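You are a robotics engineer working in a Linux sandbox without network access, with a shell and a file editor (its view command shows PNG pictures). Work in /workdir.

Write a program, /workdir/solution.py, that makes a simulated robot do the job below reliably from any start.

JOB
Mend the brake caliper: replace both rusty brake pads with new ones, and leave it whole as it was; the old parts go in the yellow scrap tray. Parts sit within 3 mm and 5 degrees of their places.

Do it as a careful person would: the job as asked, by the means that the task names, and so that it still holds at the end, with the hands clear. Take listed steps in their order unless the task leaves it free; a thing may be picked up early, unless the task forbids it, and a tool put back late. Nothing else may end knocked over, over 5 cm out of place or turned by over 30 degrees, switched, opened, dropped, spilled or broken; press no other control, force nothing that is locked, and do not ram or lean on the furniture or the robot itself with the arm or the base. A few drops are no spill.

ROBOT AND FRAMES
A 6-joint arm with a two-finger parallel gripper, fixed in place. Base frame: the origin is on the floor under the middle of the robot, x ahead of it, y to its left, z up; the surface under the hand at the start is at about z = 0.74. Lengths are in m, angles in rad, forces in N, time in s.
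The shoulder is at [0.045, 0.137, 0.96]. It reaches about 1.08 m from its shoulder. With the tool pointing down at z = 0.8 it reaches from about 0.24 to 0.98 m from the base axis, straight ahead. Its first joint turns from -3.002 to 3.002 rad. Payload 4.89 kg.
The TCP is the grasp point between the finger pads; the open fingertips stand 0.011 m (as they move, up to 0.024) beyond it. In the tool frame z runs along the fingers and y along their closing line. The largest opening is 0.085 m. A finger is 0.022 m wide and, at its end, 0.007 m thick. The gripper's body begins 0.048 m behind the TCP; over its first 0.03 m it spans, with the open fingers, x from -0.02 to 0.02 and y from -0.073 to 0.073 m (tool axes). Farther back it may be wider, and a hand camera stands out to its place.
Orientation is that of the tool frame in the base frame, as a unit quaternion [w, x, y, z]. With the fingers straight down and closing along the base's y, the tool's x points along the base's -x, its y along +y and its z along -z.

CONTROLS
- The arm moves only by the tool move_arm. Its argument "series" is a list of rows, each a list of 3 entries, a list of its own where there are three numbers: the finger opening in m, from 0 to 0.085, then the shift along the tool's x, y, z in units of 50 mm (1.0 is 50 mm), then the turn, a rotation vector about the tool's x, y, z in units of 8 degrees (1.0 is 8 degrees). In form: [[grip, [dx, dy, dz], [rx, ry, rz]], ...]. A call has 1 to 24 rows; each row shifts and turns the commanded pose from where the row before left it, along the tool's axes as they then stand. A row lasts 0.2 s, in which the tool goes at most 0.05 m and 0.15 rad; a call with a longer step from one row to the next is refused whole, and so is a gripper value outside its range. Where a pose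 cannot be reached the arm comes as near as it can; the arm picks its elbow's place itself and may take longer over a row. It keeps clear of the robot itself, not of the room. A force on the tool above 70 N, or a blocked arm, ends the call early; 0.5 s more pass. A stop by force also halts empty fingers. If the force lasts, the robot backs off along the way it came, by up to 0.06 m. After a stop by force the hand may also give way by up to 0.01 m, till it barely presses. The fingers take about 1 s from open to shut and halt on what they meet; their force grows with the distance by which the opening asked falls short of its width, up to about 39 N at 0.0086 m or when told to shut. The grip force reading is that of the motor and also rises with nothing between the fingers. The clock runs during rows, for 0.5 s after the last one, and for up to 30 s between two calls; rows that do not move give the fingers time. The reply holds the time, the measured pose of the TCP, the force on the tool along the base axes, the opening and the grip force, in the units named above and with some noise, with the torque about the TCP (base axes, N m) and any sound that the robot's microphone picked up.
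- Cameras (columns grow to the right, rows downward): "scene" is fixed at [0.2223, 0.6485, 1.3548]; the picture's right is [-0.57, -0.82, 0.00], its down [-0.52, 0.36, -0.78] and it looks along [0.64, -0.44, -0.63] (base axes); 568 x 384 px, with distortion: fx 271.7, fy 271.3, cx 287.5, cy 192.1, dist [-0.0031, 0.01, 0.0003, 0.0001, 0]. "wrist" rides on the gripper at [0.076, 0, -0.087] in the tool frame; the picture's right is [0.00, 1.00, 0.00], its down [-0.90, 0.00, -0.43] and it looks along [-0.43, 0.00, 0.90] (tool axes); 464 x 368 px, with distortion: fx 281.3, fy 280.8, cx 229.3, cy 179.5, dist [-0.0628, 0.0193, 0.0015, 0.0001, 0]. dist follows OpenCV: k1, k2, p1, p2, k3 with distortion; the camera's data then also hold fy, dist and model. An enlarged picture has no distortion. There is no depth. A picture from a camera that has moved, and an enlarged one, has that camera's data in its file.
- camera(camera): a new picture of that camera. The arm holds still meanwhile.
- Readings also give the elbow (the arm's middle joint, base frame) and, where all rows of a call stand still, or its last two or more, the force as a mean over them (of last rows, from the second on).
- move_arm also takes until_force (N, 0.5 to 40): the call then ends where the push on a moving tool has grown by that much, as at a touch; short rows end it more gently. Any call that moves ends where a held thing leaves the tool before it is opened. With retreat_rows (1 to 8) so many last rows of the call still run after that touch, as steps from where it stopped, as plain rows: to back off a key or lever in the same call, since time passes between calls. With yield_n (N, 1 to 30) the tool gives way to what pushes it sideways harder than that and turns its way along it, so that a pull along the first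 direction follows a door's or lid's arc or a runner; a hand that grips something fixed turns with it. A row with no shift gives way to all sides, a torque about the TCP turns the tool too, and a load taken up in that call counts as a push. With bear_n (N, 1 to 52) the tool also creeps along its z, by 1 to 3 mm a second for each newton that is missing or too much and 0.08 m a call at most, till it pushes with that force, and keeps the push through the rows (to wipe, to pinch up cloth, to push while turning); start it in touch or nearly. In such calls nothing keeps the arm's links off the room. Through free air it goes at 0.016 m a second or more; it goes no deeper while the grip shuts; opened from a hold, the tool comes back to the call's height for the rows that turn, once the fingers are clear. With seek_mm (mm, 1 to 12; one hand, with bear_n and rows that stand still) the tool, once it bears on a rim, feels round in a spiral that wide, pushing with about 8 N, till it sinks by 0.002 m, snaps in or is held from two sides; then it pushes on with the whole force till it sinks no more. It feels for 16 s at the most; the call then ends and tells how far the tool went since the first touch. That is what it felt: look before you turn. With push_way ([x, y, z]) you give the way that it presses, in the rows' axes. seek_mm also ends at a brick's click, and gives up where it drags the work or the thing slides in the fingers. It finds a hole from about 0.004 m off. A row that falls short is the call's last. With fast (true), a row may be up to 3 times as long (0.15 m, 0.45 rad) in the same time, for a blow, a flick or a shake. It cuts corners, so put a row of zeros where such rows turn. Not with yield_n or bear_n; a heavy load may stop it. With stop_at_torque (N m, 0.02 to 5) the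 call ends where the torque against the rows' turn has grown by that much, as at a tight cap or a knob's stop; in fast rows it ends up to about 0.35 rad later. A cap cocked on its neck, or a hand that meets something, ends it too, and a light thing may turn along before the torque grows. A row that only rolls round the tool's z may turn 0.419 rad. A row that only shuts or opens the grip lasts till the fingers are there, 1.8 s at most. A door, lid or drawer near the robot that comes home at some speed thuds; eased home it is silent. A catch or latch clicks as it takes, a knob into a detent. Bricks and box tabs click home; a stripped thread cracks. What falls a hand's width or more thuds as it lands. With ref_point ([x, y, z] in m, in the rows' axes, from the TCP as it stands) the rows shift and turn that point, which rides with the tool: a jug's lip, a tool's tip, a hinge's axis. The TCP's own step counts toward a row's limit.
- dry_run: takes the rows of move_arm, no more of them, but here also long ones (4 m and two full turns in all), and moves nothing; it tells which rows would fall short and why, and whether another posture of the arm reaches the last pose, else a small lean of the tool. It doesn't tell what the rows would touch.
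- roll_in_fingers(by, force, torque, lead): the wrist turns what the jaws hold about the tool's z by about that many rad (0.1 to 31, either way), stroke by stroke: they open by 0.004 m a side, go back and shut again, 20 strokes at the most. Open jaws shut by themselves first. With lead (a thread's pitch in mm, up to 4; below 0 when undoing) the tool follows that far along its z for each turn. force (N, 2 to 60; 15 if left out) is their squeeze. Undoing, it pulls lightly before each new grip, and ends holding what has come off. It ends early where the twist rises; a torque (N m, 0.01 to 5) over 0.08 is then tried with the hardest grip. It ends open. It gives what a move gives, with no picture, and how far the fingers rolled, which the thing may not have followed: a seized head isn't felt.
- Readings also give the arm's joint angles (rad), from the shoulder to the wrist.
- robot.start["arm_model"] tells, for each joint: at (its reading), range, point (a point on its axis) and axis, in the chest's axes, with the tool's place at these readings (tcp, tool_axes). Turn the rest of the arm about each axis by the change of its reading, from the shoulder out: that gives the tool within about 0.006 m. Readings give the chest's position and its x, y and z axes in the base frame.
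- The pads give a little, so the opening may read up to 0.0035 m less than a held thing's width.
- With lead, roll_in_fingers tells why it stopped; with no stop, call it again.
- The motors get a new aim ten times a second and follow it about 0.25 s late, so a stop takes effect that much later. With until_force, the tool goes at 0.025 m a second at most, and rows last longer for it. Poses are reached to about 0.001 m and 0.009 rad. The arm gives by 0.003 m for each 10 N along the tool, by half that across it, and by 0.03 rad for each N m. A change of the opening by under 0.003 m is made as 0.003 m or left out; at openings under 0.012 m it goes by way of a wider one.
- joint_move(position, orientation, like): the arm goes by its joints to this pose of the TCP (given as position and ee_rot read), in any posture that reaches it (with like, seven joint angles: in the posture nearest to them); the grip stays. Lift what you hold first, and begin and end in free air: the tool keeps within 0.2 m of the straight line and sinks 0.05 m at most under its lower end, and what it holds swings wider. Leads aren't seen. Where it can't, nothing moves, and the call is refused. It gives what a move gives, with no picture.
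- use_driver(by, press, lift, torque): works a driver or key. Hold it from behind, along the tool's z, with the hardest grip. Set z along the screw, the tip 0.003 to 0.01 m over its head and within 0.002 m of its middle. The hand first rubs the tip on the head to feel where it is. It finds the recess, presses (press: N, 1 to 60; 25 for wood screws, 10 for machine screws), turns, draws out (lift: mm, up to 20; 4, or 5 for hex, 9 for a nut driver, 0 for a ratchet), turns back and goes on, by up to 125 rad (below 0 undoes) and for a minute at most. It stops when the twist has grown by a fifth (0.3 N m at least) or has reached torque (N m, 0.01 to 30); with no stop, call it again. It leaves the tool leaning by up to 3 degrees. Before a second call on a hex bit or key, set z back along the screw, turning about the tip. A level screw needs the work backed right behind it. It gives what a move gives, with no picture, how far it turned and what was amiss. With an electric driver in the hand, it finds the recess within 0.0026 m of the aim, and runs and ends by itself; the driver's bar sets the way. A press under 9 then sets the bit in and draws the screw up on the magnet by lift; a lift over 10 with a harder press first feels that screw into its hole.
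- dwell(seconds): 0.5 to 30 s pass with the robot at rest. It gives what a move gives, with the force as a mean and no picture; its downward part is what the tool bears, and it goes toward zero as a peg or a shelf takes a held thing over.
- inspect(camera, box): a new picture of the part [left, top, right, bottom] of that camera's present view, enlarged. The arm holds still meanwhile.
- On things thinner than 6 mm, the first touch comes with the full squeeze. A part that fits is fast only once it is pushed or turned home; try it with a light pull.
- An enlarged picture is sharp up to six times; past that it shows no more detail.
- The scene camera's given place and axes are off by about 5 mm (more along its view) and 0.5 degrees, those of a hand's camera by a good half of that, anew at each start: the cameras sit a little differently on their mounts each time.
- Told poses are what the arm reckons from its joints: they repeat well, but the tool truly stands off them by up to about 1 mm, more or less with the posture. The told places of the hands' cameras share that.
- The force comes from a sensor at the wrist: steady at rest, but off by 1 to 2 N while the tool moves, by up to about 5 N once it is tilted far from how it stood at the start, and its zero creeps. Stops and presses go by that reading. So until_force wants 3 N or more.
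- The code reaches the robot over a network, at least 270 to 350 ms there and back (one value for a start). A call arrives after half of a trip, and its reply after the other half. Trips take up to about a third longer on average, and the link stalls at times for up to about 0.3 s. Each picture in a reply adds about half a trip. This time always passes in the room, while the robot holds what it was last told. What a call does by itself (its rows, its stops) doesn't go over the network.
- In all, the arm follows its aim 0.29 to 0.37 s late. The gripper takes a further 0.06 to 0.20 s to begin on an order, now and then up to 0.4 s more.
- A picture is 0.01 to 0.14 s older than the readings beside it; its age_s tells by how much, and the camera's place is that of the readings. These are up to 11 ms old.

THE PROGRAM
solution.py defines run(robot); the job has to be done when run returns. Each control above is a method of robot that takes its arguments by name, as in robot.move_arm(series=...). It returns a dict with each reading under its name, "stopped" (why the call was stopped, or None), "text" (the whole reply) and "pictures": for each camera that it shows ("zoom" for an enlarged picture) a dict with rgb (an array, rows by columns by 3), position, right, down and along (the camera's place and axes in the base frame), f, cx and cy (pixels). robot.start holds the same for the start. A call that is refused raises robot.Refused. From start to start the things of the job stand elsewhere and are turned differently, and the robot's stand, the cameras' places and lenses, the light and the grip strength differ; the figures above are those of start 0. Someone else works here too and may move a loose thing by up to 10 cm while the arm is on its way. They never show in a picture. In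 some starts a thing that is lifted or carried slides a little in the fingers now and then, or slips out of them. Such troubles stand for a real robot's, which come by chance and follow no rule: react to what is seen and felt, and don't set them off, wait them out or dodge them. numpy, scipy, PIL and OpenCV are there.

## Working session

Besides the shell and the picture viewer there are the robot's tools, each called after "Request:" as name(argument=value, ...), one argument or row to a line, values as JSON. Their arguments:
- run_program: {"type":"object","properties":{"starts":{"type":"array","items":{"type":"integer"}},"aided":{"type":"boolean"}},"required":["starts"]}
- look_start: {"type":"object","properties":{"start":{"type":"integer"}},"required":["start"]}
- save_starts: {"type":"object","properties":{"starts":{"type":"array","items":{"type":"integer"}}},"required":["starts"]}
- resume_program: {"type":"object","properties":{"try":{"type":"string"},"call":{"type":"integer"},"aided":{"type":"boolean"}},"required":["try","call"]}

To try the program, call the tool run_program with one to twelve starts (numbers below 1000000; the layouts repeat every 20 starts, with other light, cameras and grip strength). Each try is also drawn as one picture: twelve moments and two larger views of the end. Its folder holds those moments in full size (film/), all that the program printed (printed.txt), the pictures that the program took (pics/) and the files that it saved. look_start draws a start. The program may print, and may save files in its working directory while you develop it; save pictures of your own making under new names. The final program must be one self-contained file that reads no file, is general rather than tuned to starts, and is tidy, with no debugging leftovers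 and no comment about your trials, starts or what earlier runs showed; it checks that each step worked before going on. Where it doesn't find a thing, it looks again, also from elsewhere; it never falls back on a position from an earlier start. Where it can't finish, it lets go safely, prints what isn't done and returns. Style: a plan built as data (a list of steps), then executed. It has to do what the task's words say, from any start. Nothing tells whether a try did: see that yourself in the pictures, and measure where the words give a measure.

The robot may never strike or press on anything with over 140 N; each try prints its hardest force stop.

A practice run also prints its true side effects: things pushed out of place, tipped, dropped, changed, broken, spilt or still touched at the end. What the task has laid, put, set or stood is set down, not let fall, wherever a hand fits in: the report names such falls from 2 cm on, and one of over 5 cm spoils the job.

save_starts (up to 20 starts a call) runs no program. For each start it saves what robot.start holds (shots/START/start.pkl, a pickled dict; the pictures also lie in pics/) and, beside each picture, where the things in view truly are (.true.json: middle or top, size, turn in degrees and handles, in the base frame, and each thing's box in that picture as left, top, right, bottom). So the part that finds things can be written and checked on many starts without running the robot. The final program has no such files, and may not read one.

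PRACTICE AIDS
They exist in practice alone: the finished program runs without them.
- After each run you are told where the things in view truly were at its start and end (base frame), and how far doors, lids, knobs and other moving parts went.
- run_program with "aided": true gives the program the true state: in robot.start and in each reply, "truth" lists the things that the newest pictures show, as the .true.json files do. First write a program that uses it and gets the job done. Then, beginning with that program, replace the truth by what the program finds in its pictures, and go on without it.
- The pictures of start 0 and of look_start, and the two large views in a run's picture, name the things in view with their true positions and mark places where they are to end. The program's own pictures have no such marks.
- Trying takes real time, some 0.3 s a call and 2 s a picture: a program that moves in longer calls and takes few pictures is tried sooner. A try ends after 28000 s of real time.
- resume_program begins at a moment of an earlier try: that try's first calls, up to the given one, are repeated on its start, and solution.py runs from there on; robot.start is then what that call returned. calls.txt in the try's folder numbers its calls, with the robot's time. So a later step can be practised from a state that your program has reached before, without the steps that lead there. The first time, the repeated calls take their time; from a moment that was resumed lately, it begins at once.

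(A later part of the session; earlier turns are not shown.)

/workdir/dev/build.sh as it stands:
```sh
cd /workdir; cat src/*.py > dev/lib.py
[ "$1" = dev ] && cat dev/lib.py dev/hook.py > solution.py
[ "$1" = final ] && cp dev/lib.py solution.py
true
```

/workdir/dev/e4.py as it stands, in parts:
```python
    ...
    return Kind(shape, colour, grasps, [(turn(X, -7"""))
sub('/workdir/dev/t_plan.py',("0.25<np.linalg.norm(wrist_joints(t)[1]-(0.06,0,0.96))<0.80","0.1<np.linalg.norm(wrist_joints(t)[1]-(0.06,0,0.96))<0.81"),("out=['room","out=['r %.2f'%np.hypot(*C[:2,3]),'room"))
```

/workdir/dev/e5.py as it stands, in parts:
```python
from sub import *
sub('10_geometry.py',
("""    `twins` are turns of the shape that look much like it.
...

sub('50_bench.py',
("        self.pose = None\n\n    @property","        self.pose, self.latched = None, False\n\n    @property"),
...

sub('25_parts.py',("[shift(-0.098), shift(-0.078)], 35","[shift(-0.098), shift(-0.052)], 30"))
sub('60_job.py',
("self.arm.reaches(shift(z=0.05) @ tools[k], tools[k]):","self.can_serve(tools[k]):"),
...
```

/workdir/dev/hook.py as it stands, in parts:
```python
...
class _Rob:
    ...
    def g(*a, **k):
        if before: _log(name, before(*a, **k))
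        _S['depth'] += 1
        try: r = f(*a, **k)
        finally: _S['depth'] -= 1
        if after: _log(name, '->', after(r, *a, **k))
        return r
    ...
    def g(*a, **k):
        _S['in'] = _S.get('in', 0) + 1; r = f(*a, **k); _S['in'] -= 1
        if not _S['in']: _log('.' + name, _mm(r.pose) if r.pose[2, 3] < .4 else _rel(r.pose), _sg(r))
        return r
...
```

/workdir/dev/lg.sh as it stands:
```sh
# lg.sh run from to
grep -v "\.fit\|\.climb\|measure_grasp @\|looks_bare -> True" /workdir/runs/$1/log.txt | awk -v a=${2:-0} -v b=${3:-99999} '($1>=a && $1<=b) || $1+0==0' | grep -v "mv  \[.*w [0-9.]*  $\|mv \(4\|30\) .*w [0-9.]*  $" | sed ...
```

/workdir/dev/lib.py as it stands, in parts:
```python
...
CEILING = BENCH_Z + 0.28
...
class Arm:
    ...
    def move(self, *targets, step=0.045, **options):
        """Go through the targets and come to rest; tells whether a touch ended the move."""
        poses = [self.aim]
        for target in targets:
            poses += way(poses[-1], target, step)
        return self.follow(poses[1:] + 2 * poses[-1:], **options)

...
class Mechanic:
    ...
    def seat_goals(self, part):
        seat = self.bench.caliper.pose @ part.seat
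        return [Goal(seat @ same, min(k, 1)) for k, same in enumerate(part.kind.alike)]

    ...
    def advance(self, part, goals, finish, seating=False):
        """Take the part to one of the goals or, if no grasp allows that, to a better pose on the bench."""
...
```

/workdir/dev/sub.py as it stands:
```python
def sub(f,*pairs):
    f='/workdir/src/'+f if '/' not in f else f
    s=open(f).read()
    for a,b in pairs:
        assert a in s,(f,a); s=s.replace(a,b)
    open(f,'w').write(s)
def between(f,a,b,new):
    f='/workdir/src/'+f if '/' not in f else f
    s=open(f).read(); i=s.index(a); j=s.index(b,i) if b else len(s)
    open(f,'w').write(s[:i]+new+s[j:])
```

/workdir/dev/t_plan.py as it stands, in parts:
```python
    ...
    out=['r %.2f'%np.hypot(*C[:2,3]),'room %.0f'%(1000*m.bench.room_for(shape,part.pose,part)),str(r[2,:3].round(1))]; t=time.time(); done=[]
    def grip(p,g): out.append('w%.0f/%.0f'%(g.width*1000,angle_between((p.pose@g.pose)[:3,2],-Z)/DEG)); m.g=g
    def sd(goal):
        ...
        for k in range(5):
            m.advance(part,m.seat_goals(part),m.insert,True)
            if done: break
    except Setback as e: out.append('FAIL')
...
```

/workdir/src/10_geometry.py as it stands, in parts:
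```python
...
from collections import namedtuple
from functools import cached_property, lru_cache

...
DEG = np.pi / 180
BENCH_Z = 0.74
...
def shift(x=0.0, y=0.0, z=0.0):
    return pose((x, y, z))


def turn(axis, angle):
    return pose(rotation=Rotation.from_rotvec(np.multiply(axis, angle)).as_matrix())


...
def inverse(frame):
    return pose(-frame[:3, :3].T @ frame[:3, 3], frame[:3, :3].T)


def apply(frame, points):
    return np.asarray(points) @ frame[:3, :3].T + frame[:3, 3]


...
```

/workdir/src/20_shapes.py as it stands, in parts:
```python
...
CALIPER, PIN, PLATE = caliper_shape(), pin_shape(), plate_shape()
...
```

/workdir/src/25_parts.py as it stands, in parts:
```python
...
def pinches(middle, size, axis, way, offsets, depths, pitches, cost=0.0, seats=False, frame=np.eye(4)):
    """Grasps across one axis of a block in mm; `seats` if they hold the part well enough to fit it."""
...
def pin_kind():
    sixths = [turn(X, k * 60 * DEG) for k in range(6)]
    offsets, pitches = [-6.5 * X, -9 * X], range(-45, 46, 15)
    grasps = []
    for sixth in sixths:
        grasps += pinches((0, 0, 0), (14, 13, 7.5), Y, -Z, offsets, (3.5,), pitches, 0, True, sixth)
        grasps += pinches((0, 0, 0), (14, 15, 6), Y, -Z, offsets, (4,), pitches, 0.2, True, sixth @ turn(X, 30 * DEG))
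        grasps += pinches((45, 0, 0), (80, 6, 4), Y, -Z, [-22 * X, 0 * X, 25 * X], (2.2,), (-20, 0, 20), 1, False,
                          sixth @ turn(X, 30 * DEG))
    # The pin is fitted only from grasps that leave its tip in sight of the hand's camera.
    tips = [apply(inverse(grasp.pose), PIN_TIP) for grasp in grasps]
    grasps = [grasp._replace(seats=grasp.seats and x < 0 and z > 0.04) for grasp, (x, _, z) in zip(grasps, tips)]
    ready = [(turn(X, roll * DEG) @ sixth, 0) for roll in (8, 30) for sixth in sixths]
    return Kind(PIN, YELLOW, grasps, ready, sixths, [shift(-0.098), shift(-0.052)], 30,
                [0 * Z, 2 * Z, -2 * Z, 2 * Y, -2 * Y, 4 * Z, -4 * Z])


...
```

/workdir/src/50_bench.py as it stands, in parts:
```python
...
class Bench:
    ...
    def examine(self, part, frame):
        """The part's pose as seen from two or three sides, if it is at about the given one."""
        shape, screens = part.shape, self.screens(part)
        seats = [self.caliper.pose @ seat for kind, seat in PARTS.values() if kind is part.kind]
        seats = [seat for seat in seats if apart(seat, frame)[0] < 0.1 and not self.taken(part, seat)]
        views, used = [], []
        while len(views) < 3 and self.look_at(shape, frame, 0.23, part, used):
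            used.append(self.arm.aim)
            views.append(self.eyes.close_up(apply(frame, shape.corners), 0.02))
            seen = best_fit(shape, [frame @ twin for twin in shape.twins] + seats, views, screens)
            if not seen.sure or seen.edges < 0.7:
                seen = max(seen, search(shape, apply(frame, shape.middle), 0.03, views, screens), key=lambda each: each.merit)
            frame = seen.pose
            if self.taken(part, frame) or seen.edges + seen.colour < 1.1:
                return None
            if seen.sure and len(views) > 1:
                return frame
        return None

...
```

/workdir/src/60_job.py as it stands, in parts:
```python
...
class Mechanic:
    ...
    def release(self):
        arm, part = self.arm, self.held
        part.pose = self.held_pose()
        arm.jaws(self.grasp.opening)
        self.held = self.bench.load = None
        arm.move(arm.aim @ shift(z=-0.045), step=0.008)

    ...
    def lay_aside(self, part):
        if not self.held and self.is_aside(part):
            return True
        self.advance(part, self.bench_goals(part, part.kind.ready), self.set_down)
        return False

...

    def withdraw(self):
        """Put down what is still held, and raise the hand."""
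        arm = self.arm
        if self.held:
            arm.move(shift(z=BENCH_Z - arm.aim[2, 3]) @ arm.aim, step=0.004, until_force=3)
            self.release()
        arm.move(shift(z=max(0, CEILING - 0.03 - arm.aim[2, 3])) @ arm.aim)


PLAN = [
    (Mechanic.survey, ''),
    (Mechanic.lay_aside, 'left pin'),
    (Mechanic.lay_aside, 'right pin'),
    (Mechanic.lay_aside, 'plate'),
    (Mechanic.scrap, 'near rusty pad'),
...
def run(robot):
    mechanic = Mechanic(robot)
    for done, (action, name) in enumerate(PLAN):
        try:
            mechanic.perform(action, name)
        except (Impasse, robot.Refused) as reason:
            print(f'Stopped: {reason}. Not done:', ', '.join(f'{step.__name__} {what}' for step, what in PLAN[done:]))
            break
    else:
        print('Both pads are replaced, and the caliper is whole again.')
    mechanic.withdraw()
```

```bash
cd /workdir/dev && export OMP_NUM_THREADS=1 && cat > e6.py <<'E'
from sub import *
between('60_job.py','    def withdraw(','PLAN = ','''    def withdraw(self):
        """Put down what is still held, and raise the hand."""
        arm = self.arm
        if self.held:
            with suppress(Setback):
                self.lay_aside(self.held)
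        if self.held:
            with suppress(Setback):
                arm.move(shift(z=BENCH_Z - arm.aim[2, 3]) @ arm.aim, step=0.004, until_force=3)
            self.release()
        arm.move(shift(z=max(0, CEILING - 0.03 - arm.aim[2, 3])) @ arm.aim)


''')
sub('60_job.py',("    mechanic.withdraw()\n","    with suppress(Setback, robot.Refused):\n        mechanic.withdraw()\n"))
sub('10_geometry.py',("from functools","from contextlib import suppress\nfrom functools"))
E
python e6.py; python t_plan.py 1 "far new pad,plate,left pin"; sh build.sh dev
```

```text
far new pad [(90, [0.0, 1.0, 0.0]), (9, [0.0, -0.1, 1.0]), (90, [0.0, -1.0, 0.0])]
r 0.71 room 30 [0. 1. 0.] w61/45 /52 ->7=9 w5/9 /0 SEAT 0s
r 0.66 room 4 [ 0.  -0.1  1. ] w5/9 /0 SEAT 0s
r 0.63 room 28 [ 0. -1.  0.] w75/30 /53 ->7=9 w5/9 /0 SEAT 3s
plate [(131, [0.0, 0.8, -0.7]), (0, [0.0, 0.0, 1.0]), (180, [0.0, 0.0, -1.0]), (131, [0.0, -0.8, -0.7])]
r 0.79 room 30 [ 0.   0.8 -0.7] w62/41 /55 ->35=0 w12/0 /0 SEAT 1s
r 0.70 room 30 [0. 0. 1.] w12/0 /0 SEAT 0s
r 0.60 room 30 [ 0.  0. -1.] w62/15 /34 ->131=131 w62/41 /55 ->35=0 w12/0 /0 SEAT 1s
r 0.76 room 30 [ 0.  -0.8 -0.7] w62/41 /55 ->35=0 w12/0 /0 SEAT 1s
left pin [(90, [1.0, 0.0, 0.0]), (90, [-0.0, 1.0, -0.0]), (90, [-0.0, -1.0, -0.0]), (30, [-0.0, 0.5, 0.9]), (150, [-0.0, 0.5, -0.9]), (30, [-0.0, -0.5, 0.9]), (150, [-0.0, -0.5, -0.9]), (90, [-1.0, 0.0, 0.0])]
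r 0.78 room 24 [-0.  1. -0.] w15/13 /33 SEAT 0s
r 0.75 room 30 [-0. -1. -0.] w15/13 /33 SEAT 0s
r 0.80 room 30 [-0.   0.5  0.9] w15/2 /0 ->30=30 w15/13 /33 SEAT 0s
r 0.77 room 30 [-0.   0.5 -0.9] w15/13 /33 SEAT 0s
r 0.77 room 30 [-0.  -0.5  0.9] w15/13 /33 SEAT 0s
r 0.74 room 30 [-0.  -0.5 -0.9] w15/13 /33 SEAT 0s
```

Request:
run_program(
  starts=[1,2,3,4,6,16],
  aided=true,
)

```text
start 1: the program ran to its end; ended at 1956 s after 1035 calls; force stops 0; side effects: none; picture: runs/010_start1/film.png
truly, at the start (base frame, m): new brake pad middle [0.745, 0.327, 0.769], turned 176.0 degrees; new brake pad middle [0.72, 0.499, 0.769], turned 19.0 degrees; anti-rattle plate middle [0.53, 0.502, 0.837], turned -45.0 degrees; retaining pin middle [0.51, 0.516, 0.827], turned -45.0 degrees; retaining pin middle [0.544, 0.482, 0.827], turned -45.0 degrees; rusty brake pad middle [0.514, 0.486, 0.806], turned -45.0 degrees; rusty brake pad middle [0.547, 0.518, 0.806], turned 135.0 degrees; yellow scrap tray top [0.357, 0.682, 0.744], turned -45.0 degrees; pad stand middle [0.679, 0.311, 0.752], turned -45.0 degrees
truly, at the end (base frame, m): new brake pad middle [0.517, 0.489, 0.806], turned -45.0 degrees; new brake pad middle [0.543, 0.516, 0.806], turned 135.0 degrees; anti-rattle plate middle [0.53, 0.503, 0.837], turned -45.0 degrees; retaining pin middle [0.381, 0.381, 0.745], turned -46.0 degrees; retaining pin middle [0.544, 0.482, 0.827], turned -43.0 degrees; rusty brake pad middle [0.311, 0.701, 0.748], turned 135.0 degrees; rusty brake pad middle [0.406, 0.661, 0.748], turned -134.0 degrees; yellow scrap tray top [0.357, 0.682, 0.744], turned -45.0 degrees; pad stand middle [0.679, 0.311, 0.752], turned -45.0 degrees; yellow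 scrap tray middle [0.357, 0.682, 0.755], turned -45.0 degrees
Stopped: too many attempts. Not done: drive_home left pin, check plate, check right pin, check left pin

start 2: the program ran to its end; ended at 2141 s after 1044 calls; force stops 0; side effects: none; picture: runs/010_start2/film.png
truly, at the start (base frame, m): new brake pad middle [0.755, -0.426, 0.769], turned -102.0 degrees; new brake pad middle [0.694, -0.264, 0.769], turned -167.0 degrees; anti-rattle plate middle [0.63, -0.07, 0.837], turned -90.0 degrees; retaining pin middle [0.626, -0.046, 0.827], turned -90.0 degrees; retaining pin middle [0.626, -0.094, 0.827], turned -90.0 degrees; rusty brake pad middle [0.607, -0.07, 0.806], turned -90.0 degrees; rusty brake pad middle [0.653, -0.07, 0.806], turned 90.0 degrees; yellow scrap tray top [0.635, 0.18, 0.744], turned -90.0 degrees; yellow scrap tray middle [0.635, 0.18, 0.755], turned -90.0 degrees
truly, at the end (base frame, m): new brake pad middle [0.611, -0.069, 0.806], turned -90.0 degrees; new brake pad middle [0.649, -0.07, 0.806], turned 90.0 degrees; anti-rattle plate middle [0.629, -0.07, 0.837], turned -90.0 degrees; retaining pin middle [0.608, -0.046, 0.827], turned -90.0 degrees; retaining pin middle [0.626, -0.094, 0.827], turned -89.0 degrees; rusty brake pad middle [0.636, 0.225, 0.748], turned 0.0 degrees; rusty brake pad middle [0.652, 0.141, 0.748], turned 176.0 degrees; yellow scrap tray top [0.635, 0.18, 0.744], turned -90.0 degrees; yellow scrap tray middle [0.635, 0.18, 0.755], turned -90.0 degrees; pad stand middle [0.6, -0.31, 0.752], turned -90.0 degrees; brake pad leaflet middle [0.916, -0.108, 0.873], turned -70.0 degrees
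Stopped: too many attempts. Not done: drive_home left pin, check plate, check right pin, check left pin

start 3: the program ran to its end; ended at 1462 s after 747 calls; force stops 0; side effects: none; picture: runs/010_start3/film.png
truly, at the start (base frame, m): new brake pad middle [0.707, 0.215, 0.769], turned -38.0 degrees; new brake pad middle [0.577, 0.411, 0.769], turned 91.0 degrees; anti-rattle plate middle [0.46, 0.361, 0.837], turned -45.0 degrees; retaining pin middle [0.44, 0.374, 0.827], turned -45.0 degrees; retaining pin middle [0.474, 0.341, 0.827], turned -45.0 degrees; rusty brake pad middle [0.443, 0.344, 0.806], turned -45.0 degrees; rusty brake pad middle [0.476, 0.377, 0.806], turned 135.0 degrees; yellow scrap tray top [0.286, 0.541, 0.744], turned -45.0 degrees; pad stand middle [0.608, 0.17, 0.752], turned -45.0 degrees
truly, at the end (base frame, m): new brake pad middle [0.473, 0.374, 0.806], turned 135.0 degrees; new brake pad middle [0.446, 0.348, 0.806], turned -45.0 degrees; anti-rattle plate middle [0.459, 0.36, 0.837], turned -45.0 degrees; retaining pin middle [0.509, 0.067, 0.745], turned -45.0 degrees; retaining pin middle [0.592, -0.015, 0.745], turned -47.0 degrees; rusty brake pad middle [0.266, 0.587, 0.748], turned 25.0 degrees; rusty brake pad middle [0.314, 0.51, 0.748], turned -134.0 degrees; yellow scrap tray top [0.286, 0.541, 0.744], turned -45.0 degrees; pad stand middle [0.608, 0.17, 0.752], turned -45.0 degrees
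Stopped: too many attempts. Not done: drive_home right pin, drive_home left pin, check plate, check right pin, check left pin

start 4: the program ran to its end; ended at 1538 s after 758 calls; force stops 0; side effects: none; picture: runs/010_start4/film.png
truly, at the start (base frame, m): new brake pad middle [0.41, -0.671, 0.769], turned -11.0 degrees; new brake pad middle [0.593, -0.676, 0.769], turned 126.0 degrees; anti-rattle plate middle [0.714, -0.389, 0.837], turned -135.0 degrees; retaining pin middle [0.728, -0.369, 0.827], turned -135.0 degrees; retaining pin middle [0.694, -0.403, 0.827], turned -135.0 degrees; rusty brake pad middle [0.698, -0.372, 0.806], turned -135.0 degrees; rusty brake pad middle [0.731, -0.405, 0.806], turned 45.0 degrees; yellow scrap tray top [0.895, -0.215, 0.744], turned -135.0 degrees
truly, at the end (base frame, m): new brake pad middle [0.701, -0.375, 0.806], turned -135.0 degrees; new brake pad middle [0.728, -0.402, 0.806], turned 45.0 degrees; anti-rattle plate middle [0.714, -0.389, 0.837], turned -135.0 degrees; retaining pin middle [0.591, -0.241, 0.745], turned -135.0 degrees; retaining pin middle [0.494, -0.338, 0.745], turned -137.0 degrees; rusty brake pad middle [0.938, -0.2, 0.748], turned 135.0 degrees; rusty brake pad middle [0.878, -0.259, 0.748], turned -58.0 degrees; yellow scrap tray top [0.895, -0.215, 0.744], turned -135.0 degrees; pad stand middle [0.523, -0.537, 0.752], turned -135.0 degrees
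Stopped: too many attempts. Not done: drive_home right pin, drive_home left pin, check plate, check right pin, check left pin

start 6: the program ran to its end; ended at 1876 s after 948 calls; force stops 0; side effects: none; picture: runs/010_start6/film.png
truly, at the start (base frame, m): new brake pad middle [0.381, 0.418, 0.748], turned -165.0 degrees; new brake pad middle [0.363, 0.326, 0.769], turned 103.0 degrees; anti-rattle plate middle [0.424, 0.537, 0.837], turned -45.0 degrees; retaining pin middle [0.404, 0.551, 0.827], turned -45.0 degrees; retaining pin middle [0.438, 0.517, 0.827], turned -45.0 degrees; rusty brake pad middle [0.408, 0.521, 0.806], turned -45.0 degrees; rusty brake pad middle [0.441, 0.554, 0.806], turned 135.0 degrees; yellow scrap tray top [0.251, 0.718, 0.744], turned -45.0 degrees; pad stand middle [0.573, 0.346, 0.752], turned -45.0 degrees
truly, at the end (base frame, m): new brake pad middle [0.411, 0.524, 0.806], turned -45.0 degrees; new brake pad middle [0.438, 0.551, 0.806], turned 135.0 degrees; anti-rattle plate middle [0.424, 0.537, 0.837], turned -45.0 degrees; retaining pin middle [0.405, 0.551, 0.827], turned -45.0 degrees; retaining pin middle [0.439, 0.517, 0.827], turned -45.0 degrees; rusty brake pad middle [0.236, 0.764, 0.748], turned 49.0 degrees; rusty brake pad middle [0.302, 0.697, 0.748], turned -135.0 degrees; yellow scrap tray top [0.251, 0.718, 0.744], turned -45.0 degrees; yellow scrap tray middle [0.251, 0.718, 0.755], turned -45.0 degrees; pad stand middle [0.573, 0.346, 0.752], turned -45.0 degrees; brake pad leaflet middle [0.622, 0.769, 0.873], turned -38.0 degrees
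Both pads are replaced, and the caliper is whole again.

start 16: the program ran to its end; ended at 1954 s after 966 calls; force stops 0; side effects: none; picture: runs/010_start16/film.png
truly, at the start (base frame, m): new brake pad middle [0.502, -0.268, 0.761], turned -44.0 degrees; new brake pad middle [0.647, -0.416, 0.769], turned -147.0 degrees; anti-rattle plate middle [0.644, -0.247, 0.837], turned -135.0 degrees; retaining pin middle [0.657, -0.227, 0.827], turned -135.0 degrees; retaining pin middle [0.624, -0.261, 0.827], turned -135.0 degrees; rusty brake pad middle [0.627, -0.231, 0.806], turned -135.0 degrees; rusty brake pad middle [0.66, -0.264, 0.806], turned 45.0 degrees; yellow scrap tray top [0.824, -0.074, 0.744], turned -135.0 degrees; pad stand middle [0.453, -0.396, 0.752], turned -135.0 degrees
truly, at the end (base frame, m): new brake pad middle [0.63, -0.234, 0.806], turned -135.0 degrees; new brake pad middle [0.657, -0.26, 0.806], turned 45.0 degrees; anti-rattle plate middle [0.644, -0.247, 0.837], turned 45.0 degrees; retaining pin middle [0.536, -0.085, 0.745], turned -136.0 degrees; retaining pin middle [0.624, -0.261, 0.827], turned -135.0 degrees; rusty brake pad middle [0.869, -0.057, 0.748], turned 136.0 degrees; rusty brake pad middle [0.778, -0.094, 0.748], turned -49.0 degrees; yellow scrap tray top [0.824, -0.074, 0.744], turned -135.0 degrees; yellow scrap tray middle [0.824, -0.074, 0.755], turned -135.0 degrees; pad stand middle [0.453, -0.396, 0.752], turned -135.0 degrees
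lay_aside plate: stopped in row 16: the held thing left the tool
drive_home right pin: the right pin is no longer between the fingers
drive_home right pin: stopped in row 5: the held thing left the tool
Stopped: too many attempts. Not done: drive_home left pin, check plate, check right pin, check left pin
```

```bash
cd /workdir/dev; for s in 1 3 4; do sh lg.sh 010_start$s | grep -A300 "= drive_home" | tail -9 | head -7| cut -c1-150; echo; done; sh lg.sh 010_start2 | grep -A300 "= drive_home" | grep -v "slid\|release" | cut -c1-130 | (head -26; echo ...; tail -16)
```

```text
1007 1903 release [-236.2 20.4 6.0 29.9 -0.4 0.1]
1015 1916 locate -> ('left pin', '[-236.6 20.4 6.7 31.2 2.2 -0.7]', 'err [-0.3 -0.1 -0.2] y-46.0 t88')
1015 1916 choose -> None
1017 1916 choose -> ('w15 o30 [-6.5 0.0 20.5 0.0 173.9 -46.6] c1.6', 'tilt 3 0', '[-236.0 20.0 6.5 30.0 0.0 -0.0]')
1029 1940 measure_grasp -> slid [-0.4 0.3 0.4 -0.9 -0.6 -0.5] err [1.2 0.5 -0.5] y-45.0 t90
1032 1949 mv 3 [-243.2 19.6 26.4] F [0.8 -1.0 0.6] w 14.8 row 13
1032 1949 release [-236.3 19.6 5.5 30.3 -0.5 0.2]

 717 1404 release [-215.7 -360.8 4.6 30.1 -0.1 0.4]
 725 1417 locate -> ('right pin', '[-216.8 -360.7 6.2 30.3 2.1 -0.5]', 'err [0.8 -0.1 -0.4] y-46.0 t88')
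 725 1417 choose -> None
 727 1417 choose -> ('w15 o30 [-6.5 0.0 20.5 0.0 173.9 -46.6] c1.6', 'tilt 2 0', '[-216.0 -360.0 6.5 30.0 0.0 -0.0]')
 741 1447 measure_grasp -> slid [-0.6 -0.1 0.5 0.8 0.1 -0.4] err [1.2 -0.6 -0.4] y-45.0 t89
 744 1456 mv 3 [-223.0 -360.2 26.6] F [-0.5 -0.2 0.0] w 14.8 row 13
 744 1456 release [-215.8 -360.0 5.7 30.1 -0.2 -0.4]

 728 1478 release [-235.6 -119.8 4.9 30.1 -0.1 -0.0]
 736 1492 locate -> ('right pin', '[-236.7 -120.2 6.3 32.5 2.4 -0.8]', 'err [0.6 0.3 -0.6] y-136.0 t88')
 736 1492 choose -> None
 738 1492 choose -> ('w15 o30 [-6.5 0.0 20.5 0.0 173.9 -46.6] c1.6', 'tilt 3 0', '[-236.0 -120.0 6.5 30.0 0.0 -0.0]')
 752 1521 measure_grasp -> slid [-1.1 -0.2 1.1 0.4 -0.6 -0.2] err [1.8 -0.2 -2.1] y-135.0 t90
 755 1531 mv 3 [-243.4 -119.4 26.3] F [-0.2 -0.4 0.8] w 14.9 row 14
 755 1531 release [-235.9 -119.5 4.7 30.0 -0.2 0.1]

 355 748 perform =========== drive_home right pin (real 567 cpu 99)
 361 758 locate -> ('right pin', '[-196.8 -101.8 6.5 29.2 2.3 0.2]', 'err [0.5 -0.2 -0.0] y-91.0 t88')
 361 758 choose -> None
 363 758 choose -> ('w15 o30 [-6.5 0.0 20.5 0.0 173.9 -46.6] c1.6', 'tilt 2 0', '[-196.0 -100.0 6.5 30.0 0.0 -0.0]')
 377 794 mv 3 [-202.1 -99.5 27.0] F [0.8 -1.1 1.1] w 14.8 row 13
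 385 807 locate -> ('right pin', '[-195.3 -99.8 6.4 29.6 2.0 -0.9]', 'err [0.9 0.0 -0.1] y-92.0 t88')
 385 807 choose -> None
 387 807 choose -> ('w15 o30 [-6.5 0.0 20.5 0.0 173.9 -46.6] c1.6', 'tilt 2 0', '[-196.0 -100.0 6.5 30.0 0.0 -0.0]')
 402 844 mv 3 [-203.1 -99.6 26.1] F [0.4 -0.8 1.0] w 14.8 row 13
 410 857 locate -> ('right pin', '[-196.7 -100.4 6.5 29.5 2.2 -0.4]', 'err [0.6 -0.2 -0.1] y-91.0 t88')
 410 857 choose -> None
 412 857 choose -> ('w15 o30 [-6.5 0.0 20.5 0.0 173.9 -46.6] c1.6', 'tilt 2 0', '[-196.0 -100.0 6.5 30.0 0.0 -0.0]')
 424 890 mv 3 [-203.5 -99.0 26.6] F [0.1 -0.8 0.8] w 14.8 row 13
 432 903 locate -> ('right pin', '[-197.1 -99.8 6.7 29.3 2.1 -0.4]', 'err [1.1 0.3 0.1] y-91.0 t88')
 432 903 choose -> None
 434 903 choose -> ('w15 o30 [-6.5 0.0 20.5 0.0 173.9 -46.6] c1.6', 'tilt 2 0', '[-196.0 -100.0 6.5 30.0 0.0 -0.0]')
 451 944 mv 3 [-202.7 -99.4 26.5] F [0.6 -0.7 1.3] w 14.8 row 13
 459 957 locate -> ('right pin', '[-195.5 -99.3 6.4 29.8 1.9 -0.3]', 'err [0.8 -0.1 0.0] y-91.0 t88')
 459 957 choose -> None
 461 957 choose -> ('w15 o30 [-6.5 0.0 20.5 0.0 173.9 -46.6] c1.6', 'tilt 2 0', '[-196.0 -100.0 6.5 30.0 0.0 -0.0]')
 478 997 mv 3 [-203.0 -99.4 26.7] F [0.5 -0.6 0.8] w 14.8 row 13
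 486 1011 locate -> ('right pin', '[-196.6 -100.4 6.3 29.2 2.0 -0.6]', 'err [0.7 -0.4 -0.1] y-91.0 t88')
 486 1011 choose -> None
 488 1011 choose -> ('w15 o30 [-6.5 0.0 20.5 0.0 173.9 -46.6] c1.6', 'tilt 2 0', '[-196.0 -100.0 6.5 30.0 0.0 -0.0]')
 502 1046 mv 3 [-202.8 -98.8 26.6] F [0.5 -0.3 1.4] w 14.8 row 13
 510 1060 locate -> ('right pin', '[-196.4 -99.5 6.7 30.4 1.8 -0.8]', 'err [0.8 0.4 0.3] y-92.0 t88')
...
 947 1938 choose -> None
 949 1938 choose -> ('w15 o30 [-6.5 0.0 20.5 0.0 173.9 -46.6] c1.6', 'tilt 2 0', '[-216.0 -200.0 6.5 30.0 0.0 -0.0]')
 961 1970 mv 3 [-222.9 -200.1 27.2] F [0.3 0.1 1.4] w 14.8 row 13
 969 1983 locate -> ('left pin', '[-216.1 -199.8 6.9 28.7 2.2 -0.6]', 'err [1.0 -0.7 0.3] y-91.0 t88')
 969 1983 choose -> None
 971 1983 choose -> ('w15 o30 [-6.5 0.0 20.5 0.0 173.9 -46.6] c1.6', 'tilt 3 0', '[-216.0 -200.0 6.5 30.0 0.0 -0.0]')
 986 2020 mv 3 [-223.6 -199.4 26.8] F [-0.1 -0.5 1.6] w 14.8 row 13
 994 2034 locate -> ('left pin', '[-216.9 -200.6 6.7 31.8 1.9 -0.6]', 'err [0.2 -0.5 0.4] y-91.0 t88')
 994 2034 choose -> None
 996 2034 choose -> ('w15 o30 [-6.5 0.0 20.5 0.0 173.9 -46.6] c1.6', 'tilt 3 0', '[-216.0 -200.0 6.5 30.0 0.0 -0.0]')
1013 2074 mv 3 [-223.2 -201.4 26.8] F [0.2 0.4 2.2] w 14.8 row 14
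1021 2087 locate -> ('left pin', '[-216.1 -200.1 6.9 29.5 2.0 -0.7]', 'err [1.0 -0.2 0.5] y-92.0 t88')
1025 2087 choose -> ('w15 o30 [-8.7 -0.0 22.8 5.6 -159.8 42.8] c1.9', 'tilt 13 15', '[-50.0 24.0 87.0 30.0 -0.0 -0.0]')
1039 2126 mv 8 [-117.2 23.8 105.8] F [-5.2 -0.4 0.9] w 14.8 
1043 2139 !!! Stopped: too many attempts. Not done: drive_home left pin, check plate, check right pin, check left pin
1044 2141 END real 1469 cpu 193
```

```bash
cd /workdir/dev; for s in 1 2 6 16; do echo S$s; sh lg.sh 010_start$s | grep -A400 "= drive_home" | grep -v "choose -> None\|mv 3 \|173.9 -46.6\|release \[-[12]..\.\|locate.*'\[-[12]..\.\|slid\|perform" | cut -c1-125; done
```

```text
S1
 602 1148 choose -> ('w15 o30 [-8.7 -0.0 22.8 5.6 -159.8 42.8] c1.9', 'tilt 13 15', '[-50.0 -24.0 87.0 30.0 -0.0 0.0]')
 618 1186 mv 8 [-117.7 -26.1 106.0] F [-3.5 -0.1 0.7] w 14.8 
 619 1192 mv 30 [-59.7 -26.5 106.9] F [-24.7 0.3 6.0] w 13.3 snap
 620 1194 release [-44.7 -25.1 86.9 30.3 0.5 0.0]
 628 1208 locate -> ('right pin', '[-49.8 -24.5 85.7 1.4 -0.5 0.2]', 'err [0.6 -0.1 -0.9] y-43.0 t91')
1034 1954 !!! Stopped: too many attempts. Not done: drive_home left pin, check plate, check right pin, check left pin
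1035 1956 END real 1345 cpu 190
S2
 618 1268 choose -> ('w15 o30 [-8.7 -0.0 22.8 5.6 -159.8 42.8] c1.9', 'tilt 13 15', '[-50.0 -24.0 87.0 30.0 -0.0 -0.0]')
 637 1313 mv 8 [-117.4 -24.3 106.2] F [-2.7 -0.4 0.3] w 14.8 
 638 1319 mv 30 [-59.9 -24.2 106.0] F [-23.9 -1.8 3.3] w 14.8 snap
 639 1321 release [-45.4 -24.0 85.7 29.5 0.1 -0.2]
 647 1337 locate -> ('right pin', '[-49.8 -24.3 85.7 28.5 -0.7 0.3]', 'err [0.6 -0.3 -0.5] y-89.0 t91')
1025 2087 choose -> ('w15 o30 [-8.7 -0.0 22.8 5.6 -159.8 42.8] c1.9', 'tilt 13 15', '[-50.0 24.0 87.0 30.0 -0.0 -0.0]')
1039 2126 mv 8 [-117.2 23.8 105.8] F [-5.2 -0.4 0.9] w 14.8 
1041 2134 release [-45.9 24.7 85.1 30.0 0.3 0.2]
1043 2139 !!! Stopped: too many attempts. Not done: drive_home left pin, check plate, check right pin, check left pin
1044 2141 END real 1469 cpu 193
S6
 511 1010 choose -> ('w15 o30 [-8.7 -0.0 22.8 5.6 -159.8 42.8] c1.9', 'tilt 13 15', '[-50.0 -24.0 87.0 30.0 -0.0 -0.0]')
 529 1056 mv 8 [-117.3 -23.4 105.0] F [-4.8 -0.9 0.4] w 15.0 
 530 1062 mv 30 [-59.6 -23.3 105.5] F [-25.4 -1.0 5.0] w 15.0 snap
 531 1064 release [-45.8 -24.1 86.3 30.2 0.4 0.3]
 539 1079 locate -> ('right pin', '[-50.0 -24.3 85.7 31.2 -0.8 0.5]', 'err [0.8 -0.5 -0.5] y-44.0 t91')
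 854 1691 choose -> ('w15 o30 [-8.7 -0.0 22.8 5.6 -159.8 42.8] c1.9', 'tilt 13 15', '[-50.0 24.0 87.0 30.0 -0.0 -0.0]')
 871 1731 mv 8 [-117.0 24.1 106.0] F [-4.5 -1.0 1.5] w 15.0 
 872 1737 mv 30 [-59.6 24.2 106.1] F [-27.6 0.7 7.5] w 15.0 snap
 873 1739 release [-46.0 23.9 86.3 30.2 0.3 0.1]
 881 1754 locate -> ('left pin', '[-50.0 23.8 85.8 28.2 -0.9 0.5]', 'err [0.0 0.3 -0.3] y-44.0 t91')
 887 1764 locate -> ('plate', '[-0.1 -0.0 96.0 -0.1 0.9 0.2]', 'err [0.4 -0.4 -0.1] y-45.0 t0')
 893 1775 locate -> ('right pin', '[-50.1 -24.3 86.2 31.5 -0.8 0.5]', 'err [0.7 -0.5 -0.0] y-44.0 t91')
 897 1775 choose -> ('w13 o22 [-8.7 0.0 23.3 11.0 -144.3 83.3] c2.3', 'tilt 32 15', '[-50.0 -24.0 87.0 60.0 -0.0 0.0]')
 910 1806 release [-46.0 -23.8 86.3 60.0 0.7 0.1]
 918 1819 locate -> ('right pin', '[-50.0 -23.9 86.9 56.6 0.1 -0.0]', 'err [0.1 0.4 -0.1] y-45.0 t90')
 924 1830 locate -> ('left pin', '[-49.8 23.6 85.9 27.9 -1.0 0.5]', 'err [0.2 0.1 -0.1] y-44.0 t91')
 928 1830 choose -> ('w13 o22 [-8.7 0.0 23.3 -0.0 -165.0 -0.0] c2.3', 'tilt 32 15', '[-50.0 24.0 87.0 0.0 0.0 0.0]')
 939 1857 release [-45.7 24.1 86.2 -0.0 -0.0 -0.1]
 947 1872 locate -> ('left pin', '[-49.9 23.9 86.5 3.3 -0.3 0.1]', 'err [0.2 0.2 -0.1] y-45.0 t90')
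 947 1872 !!! Both pads are replaced, and the caliper is whole again.
 948 1876 END real 1303 cpu 174
S16
 511 1027 choose -> ('w15 o30 [-8.7 -0.0 22.8 5.6 -159.8 42.8] c1.9', 'tilt 13 15', '[-50.0 -24.0 87.0 30.0 0.0 0.0]')
 530 1073 mv 8 [-117.4 -23.8 106.4] F [-5.1 -0.0 1.1] w 14.8 
 532 1081 !!! drive_home right pin: the right pin is no longer between the fingers
 534 1084 mv [-68.8 -23.2 141.3] F [-0.4 -1.3 0.0] w 0.0 row 5: the held thing left the tool; th 
 534 1084 !!! drive_home right pin: stopped in row 5: the held thing left the tool
 537 1089 .search [10.8 -14.1 63.6 -8.5 -1.6 177.9] in 0.16 e 1.00 c 0.94 m 6 
 540 1097 .search [-93.2 -20.7 102.6 -5.4 35.8 -5.9] in 0.30 e 0.61 c 0.71 m 3 
 543 1106 .search [-94.1 -24.2 85.6 84.7 0.1 -0.4] in 0.62 e 0.86 c 0.89 m 152 S
 543 1106 locate -> ('right pin', '[-94.1 -24.2 85.6 24.7 0.3 -0.2]', 'err [0.9 -0.7 -0.6] y-134.0 t91')
 543 1106 press 44.1
 550 1133 mv 38 [-67.6 -23.4 105.6] F [-5.2 -0.5 2.5] w 0.0 row 24
 557 1147 locate -> ('right pin', '[-50.0 -23.9 86.4 25.0 -0.9 0.3]', 'err [0.4 -0.8 0.2] y-135.0 t91')
 965 1952 !!! Stopped: too many attempts. Not done: drive_home left pin, check plate, check right pin, check left pin
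 966 1954 END real 1323 cpu 181
```

```bash
cd /workdir/dev && export OMP_NUM_THREADS=1 && cat > e7.py <<'E'
from sub import *
between('25_parts.py','    offsets, pitches = [-6.5','    # The pin is fitted','''    offsets, pitches = [-6.5 * X, -9 * X], (0, 8, -8, 15, -15, 30, -30, 45, -45)
    grasps = []
    for flats in sixths:
        corners = flats @ turn(X, 30 * DEG)
        grasps += pinches((0, 0, 0), (14, 13, 7.5), Y, -Z, offsets, (5, 3.5), pitches, 0, True, flats)
        grasps += pinches((0, 0, 0), (14, 15, 9), Y, -Z, offsets, (4, 3, 2.3), pitches, 0.3, True, corners)
        grasps += pinches((45, 0, 0), (80, 6, 4), Y, -Z, [-22 * X, 0 * X, 25 * X], (2.2,), (-20, 0, 20), 1, False, corners)
''')
sub('25_parts.py',("z > 0.04)","z > 0.031)"))
sub('50_bench.py',("""            if seen.sure and len(views) > 1:
                return frame
""","""            if seen.sure and len(views) > 1:
                return shift(z=max(0, BENCH_Z - apply(frame, shape.corners)[:, 2].min())) @ frame
"""))
sub('/workdir/dev/t_plan.py',("            m.advance(part,m.seat_goals(part),m.insert,True)\n","            (m.drive_home if shape is PIN else m.fit)(part)\n"),("out.append('w%.0f/%.0f'%(g.width*1000,","out.append('w%.0f%s/%.0f'%(g.width*1000,(inverse(g.pose)[:3,3]*1000).round(1),"))
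E
python e7.py; python t_plan.py 1 "left pin"; sh lg.sh 010_start6 1 520 | grep "perform\|!!!\|choose -> (\|locate.*new pad" | cut -c1-160; sh build.sh dev
```

```text
left pin [(90, [1.0, 0.0, 0.0]), (90, [-0.0, 1.0, -0.0]), (90, [-0.0, -1.0, -0.0]), (30, [-0.0, 0.5, 0.9]), (150, [-0.0, 0.5, -0.9]), (30, [-0.0, -0.5, 0.9]), (150, [-0.0, -0.5, -0.9]), (90, [-1.0, 0.0, 0.0])]
r 0.71 room 5 [-0.  1. -0.] w6[45.  -0.  22.2]/2 /0 ->90=90 w15[-8.9 -0.  21.7]/6 /8 SEAT 2s
r 0.76 room 30 [-0. -1. -0.] w15[-8.9 -0.  21.7]/6 /8 SEAT 1s
r 0.66 room 30 [-0.   0.5  0.9] w15[-8.9 -0.  21.7]/6 /8 SEAT 1s
r 0.64 room 30 [-0.   0.5 -0.9] w15[-8.9 -0.  21.7]/6 /8 SEAT 1s
r 0.70 room 30 [-0.  -0.5  0.9] w15[-8.9  0.  21.7]/6 /8 SEAT 1s
r 0.60 room 30 [-0.  -0.5 -0.9] w15[-8.9 -0.  21.7]/6 /8 SEAT 0s
 1 0 perform =========== survey (real 1 cpu 2)
 33 78 locate -> ('far new pad', '[-115.2 -53.3 12.2 -29.5 -109.8 111.1]', 'err [-0.1 -0.2 -0.7] y-165.0 t90')
 39 90 locate -> ('near new pad', '[-188.6 -107.6 29.5 -7.8 -2.0 57.5]', 'err [0.2 0.4 -0.1] y103.0 t8')
 39 90 perform =========== lay_aside left pin (real 113 cpu 34)
 49 101 choose -> ('w13 o28 [-9.0 0.0 21.0 0.0 180.0 0.0] c1.6', 'tilt 1 8', '[-236.0 100.0 7.4 8.0 0.0 -0.0]')
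 73 156 perform =========== lay_aside right pin (real 159 cpu 39)
 83 167 choose -> ('w13 o28 [-9.0 0.0 21.0 0.0 180.0 0.0] c1.6', 'tilt 1 8', '[-236.0 -280.0 7.4 8.0 0.0 -0.0]')
 107 224 perform =========== lay_aside plate (real 209 cpu 45)
 115 235 choose -> ('w12 o27 [0.0 0.0 29.5 0.0 180.0 0.0] c0.9', 'tilt 0 0', '[-170.0 220.0 14.3 0.0 0.0 0.0]')
 139 286 perform =========== scrap near rusty pad (real 253 cpu 49)
 153 305 choose -> ('w75 o85 [-0.0 0.0 28.8 0.0 -0.0 -90.0] c2.1', 'tilt 0 0', '[-148.8 -199.7 30.0 142.5 -110.0 -0.0]')
 195 371 choose -> ('w5 o20 [0.0 0.0 37.4 0.0 180.0 0.0] c0.8', 'tilt 0 45', '[26.0 294.7 26.9 45.0 0.0 -0.0]')
 224 445 perform =========== scrap far rusty pad (real 374 cpu 70)
 237 462 choose -> ('w5 o20 [0.0 0.0 41.4 180.0 0.0 0.0] c0.8', 'tilt 1 45', '[25.9 204.4 27.6 -0.1 68.9 -166.2]')
 263 531 perform =========== fit far new pad (real 441 cpu 83)
 269 542 locate -> ('far new pad', '[-188.8 -108.4 29.3 -6.7 -3.8 57.9]', 'err [0.0 -0.4 -0.2] y103.0 t8')
 271 542 choose -> ('w5 o20 [0.0 0.0 37.4 0.0 180.0 0.0] c0.8', 'tilt 7 0', '[24.5 0.0 66.0 -0.0 -0.0 90.0]')
 301 606 locate -> ('far new pad', '[23.9 0.0 65.4 -0.5 -0.8 90.2]', 'err [-0.4 -0.4 -0.5] y135.0 t1')
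 301 606 perform =========== fit near new pad (real 489 cpu 87)
 307 616 locate -> ('near new pad', '[-115.1 -53.5 12.0 -29.3 -110.3 110.5]', 'err [0.1 -0.3 -0.9] y-165.0 t90')
 315 616 choose -> ('w75 o85 [8.5 0.0 22.8 100.8 -100.8 -41.8] c1.9', 'tilt 45 38', '[-175.0 -60.0 30.1 -5.5 5.5 -89.9]')
 337 673 locate -> ('near new pad', '[-174.4 -60.4 30.0 -5.9 5.9 -90.1]', 'err [-0.5 -0.3 0.4] y-45.0 t8')
 339 673 choose -> ('w5 o20 [0.0 0.0 37.4 0.0 180.0 0.0] c0.8', 'tilt 8 0', '[-24.5 -0.0 66.0 0.0 -0.0 -90.0]')
 360 721 locate -> ('near new pad', '[-22.7 0.5 65.1 1.3 -1.2 -90.0]', 'err [1.2 0.0 -0.6] y-45.0 t1')
 360 721 perform =========== fit plate (real 566 cpu 94)
 368 732 choose -> ('w12 o27 [0.0 0.0 29.5 0.0 180.0 0.0] c0.9', 'tilt 0 0', '[0.0 -0.0 96.0 0.0 0.0 0.0]')
 396 789 perform =========== drive_home right pin (real 609 cpu 98)
 404 801 choose -> ('w15 o30 [-6.5 0.0 20.5 0.0 173.9 -46.6] c1.6', 'tilt 2 0', '[-236.0 -280.0 6.5 30.0 0.0 -0.0]')
 431 854 choose -> ('w15 o30 [-6.5 0.0 20.5 0.0 173.9 -46.6] c1.6', 'tilt 3 0', '[-236.0 -280.0 6.5 30.0 0.0 -0.0]')
 458 908 choose -> ('w15 o30 [-6.5 0.0 20.5 0.0 173.9 -46.6] c1.6', 'tilt 3 0', '[-236.0 -280.0 6.5 30.0 0.0 -0.0]')
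 484 960 choose -> ('w15 o30 [-6.5 0.0 20.5 0.0 173.9 -46.6] c1.6', 'tilt 3 0', '[-236.0 -280.0 6.5 30.0 0.0 -0.0]')
 511 1010 choose -> ('w15 o30 [-8.7 -0.0 22.8 5.6 -159.8 42.8] c1.9', 'tilt 13 15', '[-50.0 -24.0 87.0 30.0 -0.0 -0.0]')
```

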